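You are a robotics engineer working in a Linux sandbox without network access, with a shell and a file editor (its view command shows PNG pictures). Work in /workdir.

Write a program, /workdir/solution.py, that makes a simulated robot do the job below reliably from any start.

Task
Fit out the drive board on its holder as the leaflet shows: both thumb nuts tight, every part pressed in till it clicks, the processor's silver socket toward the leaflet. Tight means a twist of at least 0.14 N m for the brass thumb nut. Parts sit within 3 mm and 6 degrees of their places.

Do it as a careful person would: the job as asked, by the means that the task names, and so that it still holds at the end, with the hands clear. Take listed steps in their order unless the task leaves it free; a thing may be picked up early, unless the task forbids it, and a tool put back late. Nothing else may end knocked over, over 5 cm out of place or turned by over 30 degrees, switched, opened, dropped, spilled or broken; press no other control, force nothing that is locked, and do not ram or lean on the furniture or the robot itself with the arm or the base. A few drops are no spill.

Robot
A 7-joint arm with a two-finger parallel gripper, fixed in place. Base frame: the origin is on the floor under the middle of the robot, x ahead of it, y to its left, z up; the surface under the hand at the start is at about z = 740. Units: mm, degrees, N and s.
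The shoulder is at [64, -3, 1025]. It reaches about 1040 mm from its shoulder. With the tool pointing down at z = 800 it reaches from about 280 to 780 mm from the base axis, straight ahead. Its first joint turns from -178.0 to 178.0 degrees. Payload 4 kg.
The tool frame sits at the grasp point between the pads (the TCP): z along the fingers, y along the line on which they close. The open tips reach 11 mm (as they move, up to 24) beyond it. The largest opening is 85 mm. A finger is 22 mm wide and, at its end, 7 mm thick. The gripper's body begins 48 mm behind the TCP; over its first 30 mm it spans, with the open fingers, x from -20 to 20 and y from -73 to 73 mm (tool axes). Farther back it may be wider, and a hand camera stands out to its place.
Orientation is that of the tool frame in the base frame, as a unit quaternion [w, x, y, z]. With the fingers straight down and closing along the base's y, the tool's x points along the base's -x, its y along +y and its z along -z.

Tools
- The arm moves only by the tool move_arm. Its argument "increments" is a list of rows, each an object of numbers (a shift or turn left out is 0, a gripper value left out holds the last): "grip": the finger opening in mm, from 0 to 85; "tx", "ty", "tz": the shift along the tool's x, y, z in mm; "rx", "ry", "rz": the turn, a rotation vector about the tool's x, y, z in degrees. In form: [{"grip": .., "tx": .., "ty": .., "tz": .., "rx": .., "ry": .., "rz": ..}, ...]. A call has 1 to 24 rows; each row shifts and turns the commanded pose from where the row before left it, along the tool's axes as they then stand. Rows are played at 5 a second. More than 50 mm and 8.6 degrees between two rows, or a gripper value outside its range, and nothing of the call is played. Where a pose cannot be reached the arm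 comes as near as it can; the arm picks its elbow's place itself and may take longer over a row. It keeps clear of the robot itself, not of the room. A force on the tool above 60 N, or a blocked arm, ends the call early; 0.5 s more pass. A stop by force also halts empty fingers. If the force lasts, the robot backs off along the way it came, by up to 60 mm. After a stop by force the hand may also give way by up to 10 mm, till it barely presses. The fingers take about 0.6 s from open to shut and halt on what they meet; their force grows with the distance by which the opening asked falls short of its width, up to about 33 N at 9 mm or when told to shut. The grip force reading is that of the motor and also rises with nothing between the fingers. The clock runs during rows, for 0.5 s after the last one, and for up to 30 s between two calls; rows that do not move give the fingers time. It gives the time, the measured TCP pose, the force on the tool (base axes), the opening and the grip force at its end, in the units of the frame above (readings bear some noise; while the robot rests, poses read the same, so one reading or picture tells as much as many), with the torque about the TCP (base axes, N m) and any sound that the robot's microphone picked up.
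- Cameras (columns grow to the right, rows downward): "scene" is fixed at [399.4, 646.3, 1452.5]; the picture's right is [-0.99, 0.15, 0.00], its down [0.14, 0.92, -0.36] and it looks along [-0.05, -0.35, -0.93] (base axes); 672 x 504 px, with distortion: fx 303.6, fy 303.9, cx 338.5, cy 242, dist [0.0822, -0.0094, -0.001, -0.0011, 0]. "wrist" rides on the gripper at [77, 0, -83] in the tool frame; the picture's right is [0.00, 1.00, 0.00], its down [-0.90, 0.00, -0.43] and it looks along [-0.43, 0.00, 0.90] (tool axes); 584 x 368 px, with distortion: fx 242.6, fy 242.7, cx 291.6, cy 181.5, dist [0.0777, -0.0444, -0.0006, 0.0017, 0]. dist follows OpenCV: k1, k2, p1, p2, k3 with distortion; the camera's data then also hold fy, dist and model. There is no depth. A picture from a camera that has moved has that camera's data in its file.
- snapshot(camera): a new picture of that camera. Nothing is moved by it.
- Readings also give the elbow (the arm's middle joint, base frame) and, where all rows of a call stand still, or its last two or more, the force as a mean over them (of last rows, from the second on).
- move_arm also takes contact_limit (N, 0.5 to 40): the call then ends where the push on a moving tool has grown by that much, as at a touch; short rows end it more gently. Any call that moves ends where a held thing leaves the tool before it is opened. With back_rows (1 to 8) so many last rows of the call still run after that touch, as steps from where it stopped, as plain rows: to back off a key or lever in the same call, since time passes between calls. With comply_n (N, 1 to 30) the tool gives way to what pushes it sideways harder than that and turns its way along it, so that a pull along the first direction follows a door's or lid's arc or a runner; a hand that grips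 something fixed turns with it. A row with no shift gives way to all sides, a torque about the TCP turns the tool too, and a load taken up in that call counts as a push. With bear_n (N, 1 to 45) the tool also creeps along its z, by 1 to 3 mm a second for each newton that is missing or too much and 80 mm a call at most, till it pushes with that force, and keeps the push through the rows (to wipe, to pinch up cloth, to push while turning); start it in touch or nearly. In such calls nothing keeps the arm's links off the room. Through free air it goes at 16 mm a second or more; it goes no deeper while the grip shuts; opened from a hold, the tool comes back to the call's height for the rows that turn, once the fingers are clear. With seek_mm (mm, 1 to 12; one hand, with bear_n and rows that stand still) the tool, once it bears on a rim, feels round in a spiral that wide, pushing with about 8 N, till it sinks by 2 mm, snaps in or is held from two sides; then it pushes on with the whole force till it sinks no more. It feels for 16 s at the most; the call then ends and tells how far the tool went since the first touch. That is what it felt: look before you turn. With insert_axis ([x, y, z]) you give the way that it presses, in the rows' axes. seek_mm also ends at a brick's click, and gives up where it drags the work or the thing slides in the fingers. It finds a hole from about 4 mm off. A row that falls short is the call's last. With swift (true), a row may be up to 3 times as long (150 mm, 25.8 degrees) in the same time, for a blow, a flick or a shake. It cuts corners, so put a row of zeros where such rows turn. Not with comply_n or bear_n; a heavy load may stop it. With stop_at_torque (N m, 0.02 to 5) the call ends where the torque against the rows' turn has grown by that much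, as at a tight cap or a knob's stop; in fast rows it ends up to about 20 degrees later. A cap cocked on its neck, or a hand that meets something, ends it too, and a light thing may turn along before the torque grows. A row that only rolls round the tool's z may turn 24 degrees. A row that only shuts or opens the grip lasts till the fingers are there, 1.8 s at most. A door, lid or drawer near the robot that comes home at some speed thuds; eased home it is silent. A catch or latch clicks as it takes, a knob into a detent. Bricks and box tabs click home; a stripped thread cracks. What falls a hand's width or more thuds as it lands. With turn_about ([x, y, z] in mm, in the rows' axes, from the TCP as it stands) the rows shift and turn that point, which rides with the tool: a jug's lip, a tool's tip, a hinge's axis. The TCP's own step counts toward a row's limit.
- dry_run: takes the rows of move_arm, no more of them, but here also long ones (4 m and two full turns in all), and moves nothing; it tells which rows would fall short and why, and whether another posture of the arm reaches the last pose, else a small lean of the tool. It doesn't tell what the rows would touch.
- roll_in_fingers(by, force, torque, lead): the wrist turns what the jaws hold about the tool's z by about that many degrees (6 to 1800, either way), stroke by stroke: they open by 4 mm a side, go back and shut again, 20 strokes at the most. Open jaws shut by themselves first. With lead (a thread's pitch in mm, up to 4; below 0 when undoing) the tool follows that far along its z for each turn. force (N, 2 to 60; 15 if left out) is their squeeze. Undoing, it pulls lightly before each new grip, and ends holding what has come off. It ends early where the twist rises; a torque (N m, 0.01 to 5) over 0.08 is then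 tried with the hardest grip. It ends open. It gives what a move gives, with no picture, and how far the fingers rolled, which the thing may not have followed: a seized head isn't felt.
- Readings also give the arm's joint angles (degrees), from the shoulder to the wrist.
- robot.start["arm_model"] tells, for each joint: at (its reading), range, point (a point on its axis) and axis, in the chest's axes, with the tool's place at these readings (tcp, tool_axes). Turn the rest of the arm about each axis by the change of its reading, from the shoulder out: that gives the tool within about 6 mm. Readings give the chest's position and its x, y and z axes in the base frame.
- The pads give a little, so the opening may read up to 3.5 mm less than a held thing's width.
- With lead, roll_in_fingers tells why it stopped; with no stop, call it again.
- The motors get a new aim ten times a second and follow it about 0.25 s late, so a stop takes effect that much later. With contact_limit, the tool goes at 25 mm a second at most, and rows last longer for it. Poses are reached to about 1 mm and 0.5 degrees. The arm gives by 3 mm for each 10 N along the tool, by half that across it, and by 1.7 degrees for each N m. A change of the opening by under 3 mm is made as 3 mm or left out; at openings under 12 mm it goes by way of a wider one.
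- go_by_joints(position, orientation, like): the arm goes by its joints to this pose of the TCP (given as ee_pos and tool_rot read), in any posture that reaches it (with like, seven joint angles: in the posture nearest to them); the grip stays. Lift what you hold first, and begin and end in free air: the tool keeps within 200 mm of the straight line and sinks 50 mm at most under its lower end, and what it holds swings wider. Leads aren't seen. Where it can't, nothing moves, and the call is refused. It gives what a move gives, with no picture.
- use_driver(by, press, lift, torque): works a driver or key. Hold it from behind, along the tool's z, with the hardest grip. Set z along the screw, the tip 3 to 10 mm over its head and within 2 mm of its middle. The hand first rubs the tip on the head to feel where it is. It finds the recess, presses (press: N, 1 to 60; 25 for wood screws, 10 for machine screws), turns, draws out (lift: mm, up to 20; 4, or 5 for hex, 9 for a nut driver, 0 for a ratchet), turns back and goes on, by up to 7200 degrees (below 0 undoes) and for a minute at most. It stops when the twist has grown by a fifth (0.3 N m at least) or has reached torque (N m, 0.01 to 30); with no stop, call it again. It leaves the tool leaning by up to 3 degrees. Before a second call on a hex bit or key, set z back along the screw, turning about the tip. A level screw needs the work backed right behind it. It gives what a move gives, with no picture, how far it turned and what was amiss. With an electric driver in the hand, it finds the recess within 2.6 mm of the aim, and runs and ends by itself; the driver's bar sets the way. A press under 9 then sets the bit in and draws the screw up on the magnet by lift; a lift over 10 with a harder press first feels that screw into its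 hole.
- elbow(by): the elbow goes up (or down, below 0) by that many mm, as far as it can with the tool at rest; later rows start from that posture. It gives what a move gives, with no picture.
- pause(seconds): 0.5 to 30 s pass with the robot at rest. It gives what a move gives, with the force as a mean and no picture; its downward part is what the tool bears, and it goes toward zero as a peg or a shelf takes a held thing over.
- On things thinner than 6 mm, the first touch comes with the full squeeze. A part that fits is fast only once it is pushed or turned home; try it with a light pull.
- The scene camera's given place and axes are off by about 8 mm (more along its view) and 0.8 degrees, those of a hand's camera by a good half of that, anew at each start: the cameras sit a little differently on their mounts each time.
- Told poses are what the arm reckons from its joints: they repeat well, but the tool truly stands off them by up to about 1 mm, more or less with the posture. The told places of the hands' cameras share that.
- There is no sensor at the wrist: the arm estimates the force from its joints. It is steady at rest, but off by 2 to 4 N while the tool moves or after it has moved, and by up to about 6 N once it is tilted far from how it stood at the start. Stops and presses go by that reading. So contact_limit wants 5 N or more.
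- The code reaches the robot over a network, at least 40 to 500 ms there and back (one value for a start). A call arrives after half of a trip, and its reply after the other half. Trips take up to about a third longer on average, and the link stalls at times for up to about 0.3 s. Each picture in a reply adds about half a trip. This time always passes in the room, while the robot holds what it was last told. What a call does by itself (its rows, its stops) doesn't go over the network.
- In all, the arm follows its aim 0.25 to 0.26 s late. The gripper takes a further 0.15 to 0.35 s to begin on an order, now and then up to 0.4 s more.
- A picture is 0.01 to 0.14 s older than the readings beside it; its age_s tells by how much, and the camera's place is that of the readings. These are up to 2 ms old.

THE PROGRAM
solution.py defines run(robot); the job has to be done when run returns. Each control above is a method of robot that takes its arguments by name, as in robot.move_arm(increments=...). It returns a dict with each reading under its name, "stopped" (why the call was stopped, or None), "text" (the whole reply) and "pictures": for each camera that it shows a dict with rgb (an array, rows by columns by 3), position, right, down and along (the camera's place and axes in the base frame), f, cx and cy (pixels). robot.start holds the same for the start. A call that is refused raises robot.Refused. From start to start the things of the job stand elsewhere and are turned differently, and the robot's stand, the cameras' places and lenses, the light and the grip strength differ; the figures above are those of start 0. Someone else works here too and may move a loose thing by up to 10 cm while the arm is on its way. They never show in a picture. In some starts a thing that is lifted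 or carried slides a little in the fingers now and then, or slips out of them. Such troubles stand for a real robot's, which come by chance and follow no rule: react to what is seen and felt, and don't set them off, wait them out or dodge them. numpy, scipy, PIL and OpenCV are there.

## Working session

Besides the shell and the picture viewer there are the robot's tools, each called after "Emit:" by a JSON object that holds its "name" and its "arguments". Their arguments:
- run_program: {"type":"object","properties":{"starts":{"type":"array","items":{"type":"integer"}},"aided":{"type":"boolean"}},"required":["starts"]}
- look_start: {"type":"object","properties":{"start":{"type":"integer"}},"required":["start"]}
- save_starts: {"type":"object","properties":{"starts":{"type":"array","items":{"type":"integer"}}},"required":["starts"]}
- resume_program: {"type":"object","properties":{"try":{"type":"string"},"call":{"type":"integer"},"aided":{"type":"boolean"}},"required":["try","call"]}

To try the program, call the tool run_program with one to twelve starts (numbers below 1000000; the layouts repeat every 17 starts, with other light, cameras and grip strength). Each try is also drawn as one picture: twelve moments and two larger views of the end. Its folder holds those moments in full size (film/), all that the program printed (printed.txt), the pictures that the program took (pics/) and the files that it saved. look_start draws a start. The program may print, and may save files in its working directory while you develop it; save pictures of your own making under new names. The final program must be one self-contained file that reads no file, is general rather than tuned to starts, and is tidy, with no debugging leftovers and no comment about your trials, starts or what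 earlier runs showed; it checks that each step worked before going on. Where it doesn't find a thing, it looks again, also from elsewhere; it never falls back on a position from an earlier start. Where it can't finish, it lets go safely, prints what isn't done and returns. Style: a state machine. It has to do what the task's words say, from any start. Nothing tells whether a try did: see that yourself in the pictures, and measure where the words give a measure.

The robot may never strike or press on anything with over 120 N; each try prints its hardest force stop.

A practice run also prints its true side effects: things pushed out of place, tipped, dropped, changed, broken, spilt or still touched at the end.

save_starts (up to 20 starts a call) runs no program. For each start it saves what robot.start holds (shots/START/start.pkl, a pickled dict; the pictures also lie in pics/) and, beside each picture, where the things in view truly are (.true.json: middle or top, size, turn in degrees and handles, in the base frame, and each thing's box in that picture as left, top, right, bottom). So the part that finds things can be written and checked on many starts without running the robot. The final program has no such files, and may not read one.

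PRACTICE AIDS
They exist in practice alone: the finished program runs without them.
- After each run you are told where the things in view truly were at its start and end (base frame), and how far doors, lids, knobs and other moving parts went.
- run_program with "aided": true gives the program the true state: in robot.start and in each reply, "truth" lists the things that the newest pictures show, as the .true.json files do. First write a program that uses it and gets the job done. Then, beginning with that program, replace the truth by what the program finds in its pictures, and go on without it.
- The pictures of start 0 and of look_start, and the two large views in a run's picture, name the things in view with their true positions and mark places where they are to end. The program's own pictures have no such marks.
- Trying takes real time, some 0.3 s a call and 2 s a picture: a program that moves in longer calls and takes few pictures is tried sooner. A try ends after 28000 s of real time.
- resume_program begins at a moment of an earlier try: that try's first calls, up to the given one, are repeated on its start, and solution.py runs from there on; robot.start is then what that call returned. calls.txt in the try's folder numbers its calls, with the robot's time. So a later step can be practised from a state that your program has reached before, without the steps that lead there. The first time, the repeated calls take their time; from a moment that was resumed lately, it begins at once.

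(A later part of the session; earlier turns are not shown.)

Emit:
{"name": "run_program", "arguments": {"starts": [51,52,54,55,56,57,59,60,61,62,64,65], "aided": true}}

```text
start 51: the program ran to its end; ended at 1744 s after 635 calls; force stops 0; side effects: none; picture: runs/039_start51/film.png
truly, at the start (base frame, mm): green drive board middle [566.0, 505.0, 754.0], turned -119.0 degrees; brass thumb nut middle [700.0, 376.0, 747.0], turned 135.0 degrees; brass thumb nut middle [422.0, 102.0, 747.0], turned -146.0 degrees; blue processor module middle [446.0, 322.0, 747.0], turned -7.0 degrees; red motor driver middle [600.0, -82.0, 747.0], turned 89.0 degrees; purple motor driver middle [343.0, 4.0, 747.0], turned 10.0 degrees; white motor driver middle [767.0, -50.0, 747.0], turned 148.0 degrees; orange relay middle [435.0, 178.0, 748.0], turned 92.0 degrees; round buzzer middle [645.0, 256.0, 749.0], turned 141.0 degrees; yellow fuse middle [604.0, 44.0, 742.0], turned 67.0 degrees; green terminal block middle [579.0, 333.0, 746.0], turned -114.0 degrees; green terminal block middle [521.0, 21.0, 746.0], turned 51.0 degrees; grey speed knob middle [639.0, -82.0, 748.0], turned 28.0 degrees; small gripper middle [515.0, -155.0, 801.0], turned -90.0 degrees; wooden gripper stand middle [515.0, -155.0, 786.0], turned -90.0 degrees; grey fuse stand middle [690.0, 120.0, 744.0], turned -90.0 degrees
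truly, at the end (base frame, mm): green drive board middle [571.0, 195.0, 772.0], turned -89.0 degrees; brass thumb nut middle [519.0, 271.0, 767.0], turned 43.0 degrees; brass thumb nut middle [621.0, 119.0, 766.0], turned -61.0 degrees; blue processor module middle [572.0, 261.0, 769.0], turned -89.0 degrees; red motor driver middle [608.0, 240.0, 773.0], turned 91.0 degrees; purple motor driver middle [609.0, 200.0, 773.0], turned 91.0 degrees; white motor driver middle [610.0, 160.0, 773.0], turned 92.0 degrees; orange relay middle [571.0, 153.0, 772.0], turned -89.0 degrees; round buzzer middle [570.0, 225.0, 771.0], turned 91.0 degrees; yellow fuse middle [571.0, 123.0, 771.0], turned -88.0 degrees; green terminal block middle [526.0, 226.0, 773.0], turned -89.0 degrees; green terminal block middle [527.0, 190.0, 773.0], turned -88.0 degrees; grey speed knob middle [530.0, 152.0, 774.0], turned 11.0 degrees; grey fuse stand middle [690.0, 120.0, 744.0], turned -90.0 degrees
truly, parts that move: flat brown box lid flap turns from 90 (shut) to 0 (open) degrees: 0 at the start, 0 to 0 on the way, 0 at the end
All steps are done.

start 52: the program ran to its end; ended at 1601 s after 675 calls; force stops 0; side effects: none; picture: runs/039_start52/film.png
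truly, at the start (base frame, mm): green drive board middle [473.0, 274.0, 754.0], turned -99.0 degrees; brass thumb nut middle [841.0, 381.0, 747.0], turned -128.0 degrees; brass thumb nut middle [658.0, 385.0, 747.0], turned -125.0 degrees; blue processor module middle [470.0, 136.0, 747.0], turned 13.0 degrees; red motor driver middle [750.0, 195.0, 747.0], turned -116.0 degrees; purple motor driver middle [842.0, 111.0, 747.0], turned 4.0 degrees; white motor driver middle [707.0, -84.0, 747.0], turned -45.0 degrees; orange relay middle [465.0, 67.0, 748.0], turned 35.0 degrees; round buzzer middle [500.0, 17.0, 749.0], turned 98.0 degrees; yellow fuse middle [815.0, 192.0, 742.0], turned -98.0 degrees; green terminal block middle [675.0, 35.0, 746.0], turned -142.0 degrees; green terminal block middle [634.0, -95.0, 746.0], turned -120.0 degrees; grey speed knob middle [554.0, 151.0, 748.0], turned 62.0 degrees
truly, at the end (base frame, mm): green drive board middle [669.0, 195.0, 772.0], turned -90.0 degrees; brass thumb nut middle [619.0, 271.0, 767.0], turned -171.0 degrees; brass thumb nut middle [721.0, 119.0, 767.0], turned 162.0 degrees; blue processor module middle [672.0, 261.0, 769.0], turned -90.0 degrees; red motor driver middle [707.0, 239.0, 773.0], turned 90.0 degrees; purple motor driver middle [707.0, 199.0, 773.0], turned 90.0 degrees; white motor driver middle [707.0, 159.0, 773.0], turned 90.0 degrees; orange relay middle [668.0, 153.0, 773.0], turned -90.0 degrees; round buzzer middle [669.0, 225.0, 771.0], turned 91.0 degrees; yellow fuse middle [668.0, 123.0, 771.0], turned -90.0 degrees; green terminal block middle [625.0, 227.0, 773.0], turned -90.0 degrees; green terminal block middle [625.0, 191.0, 773.0], turned -90.0 degrees; grey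 speed knob middle [627.0, 153.0, 775.0], turned 106.0 degrees
truly, parts that move: flat brown box lid flap turns from 90 (shut) to 0 (open) degrees: 0 at the start, 0 to 0 on the way, 0 at the end
All steps are done.

start 54: the program ran to its end; ended at 1083 s after 309 calls; force stops 0; side effects: none; picture: runs/039_start54/film.png
truly, at the start (base frame, mm): green drive board middle [738.0, 369.0, 754.0], turned 51.0 degrees; brass thumb nut middle [829.0, -62.0, 747.0], turned 134.0 degrees; brass thumb nut middle [510.0, 157.0, 747.0], turned -115.0 degrees; blue processor module middle [505.0, 22.0, 747.0], turned -99.0 degrees; red motor driver middle [760.0, -39.0, 747.0], turned 106.0 degrees; purple motor driver middle [755.0, 228.0, 747.0], turned 111.0 degrees; white motor driver middle [577.0, -73.0, 747.0], turned 154.0 degrees; orange relay middle [651.0, -112.0, 748.0], turned -95.0 degrees; round buzzer middle [540.0, 108.0, 749.0], turned 31.0 degrees; yellow fuse middle [771.0, 133.0, 742.0], turned 108.0 degrees; green terminal block middle [604.0, -159.0, 746.0], turned 103.0 degrees; green terminal block middle [519.0, -124.0, 746.0], turned 54.0 degrees; grey speed knob middle [465.0, -54.0, 748.0], turned 88.0 degrees
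truly, at the end (base frame, mm): green drive board middle [669.0, 95.0, 772.0], turned -90.0 degrees; brass thumb nut middle [619.0, 171.0, 767.0], turned 8.0 degrees; brass thumb nut middle [721.0, 19.0, 767.0], turned -27.0 degrees; blue processor module middle [505.0, 22.0, 747.0], turned -99.0 degrees; red motor driver middle [709.0, -53.0, 747.0], turned 103.0 degrees; purple motor driver middle [755.0, 228.0, 747.0], turned 111.0 degrees; white motor driver middle [577.0, -73.0, 747.0], turned 154.0 degrees; orange relay middle [651.0, -112.0, 748.0], turned -95.0 degrees; round buzzer middle [540.0, 108.0, 749.0], turned 31.0 degrees; yellow fuse middle [770.0, 130.0, 742.0], turned 108.0 degrees; green terminal block middle [604.0, -159.0, 746.0], turned 103.0 degrees; green terminal block middle [519.0, -124.0, 746.0], turned 54.0 degrees; grey speed knob middle [465.0, -54.0, 748.0], turned 88.0 degrees; grey fuse stand middle [790.0, 20.0, 744.0], turned -90.0 degrees; board leaflet middle [971.0, 129.0, 873.0], turned -89.0 degrees; small gripper middle [615.0, -255.0, 801.0], turned -90.0 degrees
truly, parts that move: flat brown box lid flap turns from 90 (shut) to 0 (open) degrees: 0 at the start, 0 to 0 on the way, 0 at the end; flat brown box right lid wing turns from 90 (shut) to 0 (open) degrees: 0 at the start, 0 to 0 on the way, 0 at the end; flat brown box lid turns from 90 (shut) to 0 (open) degrees: 0 at the start, 0 to 0 on the way, 0 at the end
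Giving up: the first thumb nut does not get tight
All steps are done.

start 55: the program ran to its end; ended at 1949 s after 675 calls; force stops 0; side effects: none; picture: runs/039_start55/film.png
truly, at the start (base frame, mm): green drive board middle [702.0, 347.0, 754.0], turned 19.0 degrees; brass thumb nut middle [598.0, 137.0, 747.0], turned 127.0 degrees; brass thumb nut middle [836.0, 317.0, 747.0], turned 91.0 degrees; blue processor module middle [754.0, -35.0, 747.0], turned 161.0 degrees; red motor driver middle [550.0, 15.0, 747.0], turned 73.0 degrees; purple motor driver middle [573.0, 73.0, 747.0], turned -79.0 degrees; white motor driver middle [632.0, -25.0, 747.0], turned 137.0 degrees; orange relay middle [625.0, -110.0, 748.0], turned 4.0 degrees; round buzzer middle [659.0, 36.0, 749.0], turned -56.0 degrees; yellow fuse middle [707.0, -122.0, 742.0], turned 21.0 degrees; green terminal block middle [837.0, -25.0, 746.0], turned 45.0 degrees; green terminal block middle [868.0, 125.0, 746.0], turned -149.0 degrees; grey speed knob middle [686.0, -45.0, 748.0], turned -124.0 degrees
truly, at the end (base frame, mm): green drive board middle [719.0, 145.0, 772.0], turned -90.0 degrees; brass thumb nut middle [771.0, 69.0, 767.0], turned -138.0 degrees; brass thumb nut middle [669.0, 221.0, 767.0], turned -70.0 degrees; blue processor module middle [722.0, 211.0, 769.0], turned -90.0 degrees; red motor driver middle [757.0, 189.0, 773.0], turned -90.0 degrees; purple motor driver middle [757.0, 149.0, 773.0], turned 91.0 degrees; white motor driver middle [757.0, 109.0, 773.0], turned 91.0 degrees; orange relay middle [718.0, 103.0, 773.0], turned -90.0 degrees; round buzzer middle [719.0, 175.0, 771.0], turned -90.0 degrees; yellow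 fuse middle [718.0, 73.0, 771.0], turned -90.0 degrees; green terminal block middle [675.0, 141.0, 773.0], turned 90.0 degrees; green terminal block middle [675.0, 177.0, 773.0], turned -90.0 degrees; grey speed knob middle [677.0, 103.0, 775.0], turned -79.0 degrees
truly, parts that move: flat brown box lid flap turns from 90 (shut) to 0 (open) degrees: 0 at the start, 0 to 0 on the way, 0 at the end
All steps are done.

start 56: the program ran to its end; ended at 2065 s after 786 calls; force stops 0; side effects: none; picture: runs/039_start56/film.png
truly, at the start (base frame, mm): green drive board middle [752.0, 486.0, 754.0], turned 30.0 degrees; brass thumb nut middle [462.0, 184.0, 747.0], turned 46.0 degrees; brass thumb nut middle [550.0, 116.0, 747.0], turned -68.0 degrees; blue processor module middle [475.0, 128.0, 747.0], turned -20.0 degrees; red motor driver middle [720.0, 248.0, 747.0], turned 178.0 degrees; purple motor driver middle [646.0, 11.0, 747.0], turned 152.0 degrees; white motor driver middle [514.0, 379.0, 747.0], turned 166.0 degrees; orange relay middle [519.0, 243.0, 748.0], turned 46.0 degrees; round buzzer middle [524.0, 66.0, 749.0], turned 73.0 degrees; yellow fuse middle [744.0, -34.0, 742.0], turned -166.0 degrees; green terminal block middle [745.0, 111.0, 746.0], turned 100.0 degrees; green terminal block middle [595.0, 66.0, 746.0], turned 34.0 degrees; grey speed knob middle [684.0, 74.0, 748.0], turned -32.0 degrees; small gripper middle [565.0, -105.0, 801.0], turned -90.0 degrees; wooden gripper stand middle [565.0, -105.0, 786.0], turned -90.0 degrees; wrist servo middle [554.0, -195.0, 772.0], turned -90.0 degrees
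truly, at the end (base frame, mm): green drive board middle [619.0, 245.0, 772.0], turned -90.0 degrees; brass thumb nut middle [569.0, 321.0, 767.0], turned 59.0 degrees; brass thumb nut middle [671.0, 169.0, 767.0], turned 26.0 degrees; blue processor module middle [622.0, 311.0, 769.0], turned -90.0 degrees; red motor driver middle [657.0, 289.0, 773.0], turned -90.0 degrees; purple motor driver middle [657.0, 249.0, 773.0], turned 90.0 degrees; white motor driver middle [657.0, 209.0, 773.0], turned 90.0 degrees; orange relay middle [618.0, 203.0, 773.0], turned -90.0 degrees; round buzzer middle [619.0, 275.0, 771.0], turned 89.0 degrees; yellow fuse middle [618.0, 173.0, 772.0], turned -90.0 degrees; green terminal block middle [575.0, 277.0, 773.0], turned 90.0 degrees; green terminal block middle [575.0, 241.0, 773.0], turned 90.0 degrees; grey speed knob middle [577.0, 203.0, 775.0], turned 12.0 degrees
All steps are done.

start 57: the program ran to its end; ended at 1934 s after 742 calls; force stops 0; side effects: none; picture: runs/039_start57/film.png
truly, at the start (base frame, mm): green drive board middle [497.0, 309.0, 754.0], turned 153.0 degrees; brass thumb nut middle [485.0, 130.0, 747.0], turned -67.0 degrees; brass thumb nut middle [749.0, 29.0, 747.0], turned 113.0 degrees; blue processor module middle [537.0, -126.0, 747.0], turned 20.0 degrees; red motor driver middle [617.0, -78.0, 747.0], turned -171.0 degrees; purple motor driver middle [744.0, -48.0, 747.0], turned 145.0 degrees; white motor driver middle [594.0, -173.0, 747.0], turned 171.0 degrees; orange relay middle [373.0, -124.0, 748.0], turned 101.0 degrees; round buzzer middle [637.0, 222.0, 749.0], turned 173.0 degrees; yellow fuse middle [725.0, 209.0, 742.0], turned 58.0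 degrees; green terminal block middle [681.0, 236.0, 746.0], turned 107.0 degrees; green terminal block middle [468.0, 9.0, 746.0], turned -92.0 degrees; grey speed knob middle [608.0, -123.0, 748.0], turned -150.0 degrees; grey fuse stand middle [690.0, 20.0, 744.0], turned -90.0 degrees
truly, at the end (base frame, mm): green drive board middle [569.0, 95.0, 772.0], turned -90.0 degrees; brass thumb nut middle [621.0, 19.0, 767.0], turned 33.0 degrees; brass thumb nut middle [519.0, 171.0, 767.0], turned 28.0 degrees; blue processor module middle [572.0, 161.0, 769.0], turned -90.0 degrees; red motor driver middle [607.0, 139.0, 773.0], turned 90.0 degrees; purple motor driver middle [607.0, 99.0, 773.0], turned -90.0 degrees; white motor driver middle [607.0, 59.0, 773.0], turned 90.0 degrees; orange relay middle [568.0, 53.0, 773.0], turned -90.0 degrees; round buzzer middle [569.0, 125.0, 771.0], turned 90.0 degrees; yellow fuse middle [568.0, 23.0, 771.0], turned -90.0 degrees; green terminal block middle [525.0, 91.0, 773.0], turned -90.0 degrees; green terminal block middle [525.0, 127.0, 773.0], turned 90.0 degrees; grey speed knob middle [527.0, 53.0, 775.0], turned -104.0 degrees
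truly, parts that move: flat brown box lid flap turns from 90 (shut) to 0 (open) degrees: 0 at the start, 0 to 0 on the way, 0 at the end; flat brown box right lid wing turns from 90 (shut) to 0 (open) degrees: 0 at the start, 0 to 0 on the way, 0 at the end; flat brown box lid turns from 90 (shut) to 0 (open) degrees: 0 at the start, 0 to 0 on the way, 0 at the end
All steps are done.

start 59: the program ran to its end; ended at 1721 s after 735 calls; force stops 0; side effects: none; picture: runs/039_start59/film.png
truly, at the start (base frame, mm): green drive board middle [595.0, 414.0, 754.0], turned -22.0 degrees; brass thumb nut middle [731.0, -146.0, 747.0], turned 143.0 degrees; brass thumb nut middle [733.0, 76.0, 747.0], turned -118.0 degrees; blue processor module middle [471.0, -87.0, 747.0], turned 168.0 degrees; red motor driver middle [537.0, -191.0, 747.0], turned 22.0 degrees; purple motor driver middle [459.0, 78.0, 747.0], turned -109.0 degrees; white motor driver middle [720.0, 277.0, 747.0], turned 164.0 degrees; orange relay middle [573.0, 262.0, 748.0], turned 24.0 degrees; round buzzer middle [396.0, -146.0, 749.0], turned 132.0 degrees; yellow fuse middle [574.0, -76.0, 742.0], turned -172.0 degrees; green terminal block middle [530.0, -119.0, 746.0], turned -137.0 degrees; green terminal block middle [627.0, 226.0, 746.0], turned 33.0 degrees; grey speed knob middle [685.0, 207.0, 748.0], turned -126.0 degrees
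truly, at the end (base frame, mm): green drive board middle [569.0, 96.0, 772.0], turned -90.0 degrees; brass thumb nut middle [621.0, 19.0, 767.0], turned -142.0 degrees; brass thumb nut middle [519.0, 171.0, 767.0], turned -82.0 degrees; blue processor module middle [572.0, 162.0, 769.0], turned -90.0 degrees; red motor driver middle [607.0, 140.0, 773.0], turned 91.0 degrees; purple motor driver middle [607.0, 100.0, 773.0], turned 90.0 degrees; white motor driver middle [607.0, 60.0, 773.0], turned -90.0 degrees; orange relay middle [568.0, 54.0, 773.0], turned -90.0 degrees; round buzzer middle [569.0, 126.0, 771.0], turned 90.0 degrees; yellow fuse middle [568.0, 24.0, 771.0], turned -90.0 degrees; green terminal block middle [525.0, 92.0, 773.0], turned 90.0 degrees; green terminal block middle [525.0, 128.0, 773.0], turned -90.0 degrees; grey speed knob middle [527.0, 54.0, 775.0], turned -81.0 degrees
truly, parts that move: flat brown box lid flap turns from 90 (shut) to 0 (open) degrees: 0 at the start, 0 to 0 on the way, 0 at the end; flat brown box right lid wing turns from 90 (shut) to 0 (open) degrees: 0 at the start, 0 to 0 on the way, 0 at the end; flat brown box lid turns from 90 (shut) to 0 (open) degrees: 0 at the start, 0 to 0 on the way, 0 at the end
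All steps are done.

start 60: the program ran to its end; ended at 1943 s after 791 calls; force stops 0; side effects: none; picture: runs/039_start60/film.png
truly, at the start (base frame, mm): green drive board middle [555.0, 431.0, 754.0], turned 162.0 degrees; brass thumb nut middle [439.0, 23.0, 747.0], turned -42.0 degrees; brass thumb nut middle [748.0, 203.0, 747.0], turned -116.0 degrees; blue processor module middle [592.0, 23.0, 747.0], turned -96.0 degrees; red motor driver middle [494.0, -12.0, 747.0], turned 96.0 degrees; purple motor driver middle [727.0, -79.0, 747.0], turned 63.0 degrees; white motor driver middle [500.0, 177.0, 747.0], turned 145.0 degrees; orange relay middle [439.0, 252.0, 748.0], turned -156.0 degrees; round buzzer middle [692.0, 41.0, 749.0], turned 11.0 degrees; yellow fuse middle [635.0, -50.0, 742.0], turned 175.0 degrees; green terminal block middle [770.0, 66.0, 746.0], turned -25.0 degrees; green terminal block middle [507.0, 59.0, 746.0], turned -169.0 degrees; grey speed knob middle [774.0, 362.0, 748.0], turned -151.0 degrees; small gripper middle [565.0, -155.0, 801.0], turned -90.0 degrees; wooden gripper stand middle [565.0, -155.0, 786.0], turned -90.0 degrees; wrist servo middle [554.0, -245.0, 772.0], turned -90.0 degrees
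truly, at the end (base frame, mm): green drive board middle [621.0, 195.0, 772.0], turned -90.0 degrees; brass thumb nut middle [671.0, 119.0, 767.0], turned 53.0 degrees; brass thumb nut middle [569.0, 271.0, 767.0], turned 57.0 degrees; blue processor module middle [623.0, 261.0, 769.0], turned -90.0 degrees; red motor driver middle [659.0, 239.0, 773.0], turned 90.0 degrees; purple motor driver middle [659.0, 199.0, 773.0], turned -91.0 degrees; white motor driver middle [658.0, 159.0, 773.0], turned 89.0 degrees; orange relay middle [619.0, 153.0, 773.0], turned -90.0 degrees; round buzzer middle [621.0, 225.0, 771.0], turned -90.0 degrees; yellow fuse middle [619.0, 123.0, 772.0], turned -90.0 degrees; green terminal block middle [577.0, 191.0, 773.0], turned 90.0 degrees; green terminal block middle [577.0, 227.0, 773.0], turned 90.0 degrees; grey speed knob middle [578.0, 153.0, 775.0], turned -104.0 degrees
truly, parts that move: flat brown box lid flap turns from 90 (shut) to 0 (open) degrees: 0 at the start, 0 to 0 on the way, 0 at the end
All steps are done.

start 61: the program ran to its end; ended at 1857 s after 715 calls; force stops 0; side effects: none; picture: runs/039_start61/film.png
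truly, at the start (base frame, mm): green drive board middle [421.0, 303.0, 754.0], turned -13.0 degrees; brass thumb nut middle [669.0, 384.0, 747.0], turned -47.0 degrees; brass thumb nut middle [521.0, 54.0, 747.0], turned -178.0 degrees; blue processor module middle [662.0, 9.0, 747.0], turned 61.0 degrees; red motor driver middle [755.0, 176.0, 747.0], turned -49.0 degrees; purple motor driver middle [418.0, 105.0, 747.0], turned 111.0 degrees; white motor driver middle [713.0, 230.0, 747.0], turned 7.0 degrees; orange relay middle [510.0, 126.0, 748.0], turned -105.0 degrees; round buzzer middle [622.0, 285.0, 749.0], turned 150.0 degrees; yellow fuse middle [590.0, -96.0, 742.0], turned 8.0 degrees; green terminal block middle [786.0, 260.0, 746.0], turned 66.0 degrees; green terminal block middle [569.0, -8.0, 746.0], turned 90.0 degrees; grey speed knob middle [659.0, 336.0, 748.0], turned 50.0 degrees; small gripper middle [565.0, -205.0, 801.0], turned -90.0 degrees; wooden gripper stand middle [565.0, -205.0, 786.0], turned -90.0 degrees; wrist servo middle [554.0, -295.0, 772.0], turned -90.0 degrees
truly, at the end (base frame, mm): green drive board middle [619.0, 145.0, 772.0], turned -90.0 degrees; brass thumb nut middle [671.0, 69.0, 767.0], turned 0.0 degrees; brass thumb nut middle [569.0, 221.0, 767.0], turned 74.0 degrees; blue processor module middle [622.0, 211.0, 769.0], turned -90.0 degrees; red motor driver middle [657.0, 189.0, 773.0], turned 90.0 degrees; purple motor driver middle [657.0, 149.0, 773.0], turned 91.0 degrees; white motor driver middle [657.0, 109.0, 773.0], turned 91.0 degrees; orange relay middle [618.0, 103.0, 773.0], turned -90.0 degrees; round buzzer middle [619.0, 175.0, 771.0], turned 91.0 degrees; yellow fuse middle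 [618.0, 73.0, 772.0], turned 90.0 degrees; green terminal block middle [575.0, 141.0, 773.0], turned 90.0 degrees; green terminal block middle [575.0, 177.0, 773.0], turned 90.0 degrees; grey speed knob middle [577.0, 103.0, 775.0], turned 96.0 degrees
truly, parts that move: flat brown box lid flap turns from 90 (shut) to 0 (open) degrees: 0 at the start, 0 to 0 on the way, 0 at the end; flat brown box right lid wing turns from 90 (shut) to 0 (open) degrees: 0 at the start, 0 to 0 on the way, 0 at the end
All steps are done.

start 62: the program ran to its end; ended at 1616 s after 687 calls; force stops 0; side effects: none; picture: runs/039_start62/film.png
truly, at the start (base frame, mm): green drive board middle [662.0, 524.0, 754.0], turned 146.0 degrees; brass thumb nut middle [428.0, 385.0, 747.0], turned 8.0 degrees; brass thumb nut middle [435.0, 454.0, 747.0], turned 129.0 degrees; blue processor module middle [381.0, 290.0, 747.0], turned 2.0 degrees; red motor driver middle [455.0, 331.0, 747.0], turned 11.0 degrees; purple motor driver middle [543.0, 60.0, 747.0], turned 61.0 degrees; white motor driver middle [448.0, 56.0, 747.0], turned -74.0 degrees; orange relay middle [751.0, 254.0, 748.0], turned -50.0 degrees; round buzzer middle [632.0, 80.0, 749.0], turned -72.0 degrees; yellow fuse middle [568.0, 139.0, 745.0], turned -51.0 degrees; green terminal block middle [495.0, 54.0, 746.0], turned 166.0 degrees; green terminal block middle [554.0, 14.0, 746.0], turned -114.0 degrees; grey speed knob middle [718.0, 113.0, 748.0], turned -89.0 degrees
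truly, at the end (base frame, mm): green drive board middle [569.0, 245.0, 772.0], turned -90.0 degrees; brass thumb nut middle [519.0, 321.0, 767.0], turned -96.0 degrees; brass thumb nut middle [621.0, 169.0, 767.0], turned -137.0 degrees; blue processor module middle [572.0, 311.0, 769.0], turned -90.0 degrees; red motor driver middle [607.0, 289.0, 773.0], turned -90.0 degrees; purple motor driver middle [607.0, 249.0, 773.0], turned 91.0 degrees; white motor driver middle [607.0, 209.0, 773.0], turned 91.0 degrees; orange relay middle [568.0, 203.0, 773.0], turned -90.0 degrees; round buzzer middle [569.0, 275.0, 771.0], turned -90.0 degrees; yellow fuse middle [568.0, 173.0, 771.0], turned -90.0 degrees; green terminal block middle [525.0, 277.0, 773.0], turned 90.0 degrees; green terminal block middle [525.0, 241.0, 773.0], turned 90.0 degrees; grey speed knob middle [527.0, 203.0, 775.0], turned -103.0 degrees; grey fuse stand middle [690.0, 170.0, 744.0], turned -90.0 degrees
truly, parts that move: flat brown box lid flap turns from 90 (shut) to 0 (open) degrees: 0 at the start, 0 to 0 on the way, 0 at the end
All steps are done.

start 64: the program ran to its end; ended at 2038 s after 734 calls; force stops 0; side effects: none; picture: runs/039_start64/film.png
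truly, at the start (base frame, mm): green drive board middle [455.0, 271.0, 754.0], turned 16.0 degrees; brass thumb nut middle [524.0, 150.0, 747.0], turned 100.0 degrees; brass thumb nut middle [690.0, -74.0, 747.0], turned 33.0 degrees; blue processor module middle [634.0, -61.0, 747.0], turned -10.0 degrees; red motor driver middle [772.0, 121.0, 747.0], turned -71.0 degrees; purple motor driver middle [396.0, -44.0, 747.0], turned -154.0 degrees; white motor driver middle [455.0, 35.0, 747.0], turned -163.0 degrees; orange relay middle [534.0, -60.0, 748.0], turned -154.0 degrees; round buzzer middle [471.0, 121.0, 749.0], turned -140.0 degrees; yellow fuse middle [473.0, -113.0, 742.0], turned -175.0 degrees; green terminal block middle [729.0, 104.0, 746.0], turned 16.0 degrees; green terminal block middle [602.0, -189.0, 746.0], turned -117.0 degrees; grey speed knob middle [564.0, -113.0, 748.0], turned -113.0 degrees
truly, at the end (base frame, mm): green drive board middle [619.0, 95.0, 772.0], turned -90.0 degrees; brass thumb nut middle [569.0, 171.0, 767.0], turned 13.0 degrees; brass thumb nut middle [671.0, 19.0, 767.0], turned 128.0 degrees; blue processor module middle [622.0, 161.0, 769.0], turned -90.0 degrees; red motor driver middle [657.0, 139.0, 773.0], turned 90.0 degrees; purple motor driver middle [657.0, 99.0, 773.0], turned 90.0 degrees; white motor driver middle [657.0, 59.0, 773.0], turned -90.0 degrees; orange relay middle [618.0, 53.0, 773.0], turned 90.0 degrees; round buzzer middle [619.0, 125.0, 771.0], turned 90.0 degrees; yellow fuse middle [618.0, 23.0, 771.0], turned -89.0 degrees; green terminal block middle [575.0, 91.0, 773.0], turned 91.0 degrees; green terminal block middle [575.0, 127.0, 773.0], turned 90.0 degrees; grey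 speed knob middle [577.0, 53.0, 775.0], turned -68.0 degrees
truly, parts that move: flat brown box lid flap turns from 90 (shut) to 0 (open) degrees: 0 at the start, 0 to 0 on the way, 0 at the end; flat brown box right lid wing turns from 90 (shut) to 0 (open) degrees: 0 at the start, 0 to 0 on the way, 0 at the end; flat brown box lid turns from 90 (shut) to 0 (open) degrees: 0 at the start, 0 to 0 on the way, 0 at the end
All steps are done.

start 65: the program ran to its end; ended at 2331 s after 759 calls; force stops 0; side effects: none; picture: runs/039_start65/film.png
truly, at the start (base frame, mm): green drive board middle [570.0, 390.0, 754.0], turned 0.0 degrees; brass thumb nut middle [735.0, 327.0, 747.0], turned 7.0 degrees; brass thumb nut middle [649.0, 483.0, 747.0], turned 101.0 degrees; blue processor module middle [510.0, -84.0, 747.0], turned -26.0 degrees; red motor driver middle [673.0, 178.0, 747.0], turned 107.0 degrees; purple motor driver middle [400.0, 112.0, 747.0], turned 152.0 degrees; white motor driver middle [361.0, 161.0, 747.0], turned -164.0 degrees; orange relay middle [716.0, -48.0, 748.0], turned 175.0 degrees; round buzzer middle [556.0, 305.0, 749.0], turned 24.0 degrees; yellow fuse middle [442.0, 241.0, 742.0], turned -61.0 degrees; green terminal block middle [732.0, 239.0, 746.0], turned 71.0 degrees; green terminal block middle [522.0, 35.0, 746.0], turned -43.0 degrees; grey speed knob middle [636.0, 40.0, 748.0], turned -98.0 degrees
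truly, at the end (base frame, mm): green drive board middle [569.0, 196.0, 772.0], turned -90.0 degrees; brass thumb nut middle [519.0, 271.0, 767.0], turned 12.0 degrees; brass thumb nut middle [621.0, 119.0, 767.0], turned -171.0 degrees; blue processor module middle [572.0, 262.0, 769.0], turned -90.0 degrees; red motor driver middle [607.0, 240.0, 773.0], turned -89.0 degrees; purple motor driver middle [607.0, 200.0, 773.0], turned 91.0 degrees; white motor driver middle [607.0, 160.0, 773.0], turned 90.0 degrees; orange relay middle [568.0, 154.0, 773.0], turned 90.0 degrees; round buzzer middle [569.0, 226.0, 771.0], turned -90.0 degrees; yellow fuse middle [568.0, 124.0, 772.0], turned -90.0 degrees; green terminal block middle [525.0, 192.0, 773.0], turned 90.0 degrees; green terminal block middle [525.0, 228.0, 773.0], turned 90.0 degrees; grey speed knob middle [527.0, 154.0, 775.0], turned -91.0 degrees; grey fuse stand middle [690.0, 120.0, 744.0], turned -90.0 degrees
truly, parts that move: flat brown box lid flap turns from 90 (shut) to 0 (open) degrees: 0 at the start, 0 to 0 on the way, 0 at the end
Giving up: the second thumb nut does not get tight
All steps are done.
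```

```bash
cd /workdir; ls; ls dev; ls runs | tail -20; wc -l dev/src/*.py; cat dev/lg.sh; cat dev/build.sh
```

```text
__pycache__
dev
pics
runs
shots
solution.py
start0
a.png
b.png
boardposes.pkl
build.sh
cal0.pkl
cal_0.pkl
cal_1.pkl
cal_10.pkl
cal_11.pkl
cal_12.pkl
cal_13.pkl
cal_14.pkl
cal_15.pkl
cal_16.pkl
cal_2.pkl
cal_3.pkl
cal_4.pkl
cal_5.pkl
cal_6.pkl
cal_7.pkl
cal_8.pkl
cal_9.pkl
crops.py
e1.py
e2.py
e3.py
ed.py
explib.py
g1.py
geo.py
h1.py
lg.sh
lib.py
m0.png
m1.png
m2.png
mont.py
o1.txt
o2.txt
o_buz.py
o_exp.py
o_goon.py
o_nonuts.py
p1.py
p2.py
p3.py
p4.py
q1.py
q10.py
q11.py
q2.py
q3.py
q4.py
q5.py
q6.py
q7.py
q8.pkl
q8.py
q9.py
r0.pkl
r1.pkl
r9.pkl
src
src_old
src_old2
src_old3
sum3.py
t1.py
t10.py
t11.py
t2.py
t3.py
t4.py
t5.py
t6.py
t7.py
t8.py
t9.py
targets.pkl
v1.py
v10.py
v2.py
v3.py
v4.py
v5.py
v6.py
v7.py
v8.py
v9.py
w1.py
w2.py
w3.py
w4.py
w5.py
w6.py
x0.py
x1.py
x2.py
x3.py
x4.py
x5.py
y1.py
y2.py
y3.py
038_start1
038_start12
038_start14
038_start16
038_start3
038_start5
038_start7
038_start8
039_start51
039_start52
039_start54
039_start55
039_start56
039_start57
039_start59
039_start60
039_start61
039_start62
039_start64
039_start65
  100 dev/src/10_geometry.py
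  163 dev/src/20_render.py
  183 dev/src/30_fit.py
  199 dev/src/40_arm.py
   40 dev/src/50_parts.py
   44 dev/src/52_board.py
   87 dev/src/53_kinds.py
   76 dev/src/55_view.py
  159 dev/src/60_ground.py
  113 dev/src/65_locate.py
  109 dev/src/66_recognise.py
  214 dev/src/70_room.py
  494 dev/src/80_job.py
 1981 total
#!/bin/bash
# compact log: lg.sh run from-pattern to-pattern
grep -v "text [0-9.]* joints allow[^/]*$" /workdir/runs/$1/dbg.txt | sed -E 's/np\.float64\(([^)]*)\)/\1/g; s/array\(//g; s/ +/ /g; s/\[ /[/g; s/ \]/]/g; s/0\. /0 /g; s/0\.\]/0]/g' | sed -n "/${2:-.}/,/${3:-XXXX}/p" | cut -c1-${W:-150}
#!/bin/bash
cd /workdir/dev; cat src/*.py "$@" > ../solution.py; python3 -m py_compile ../solution.py
```

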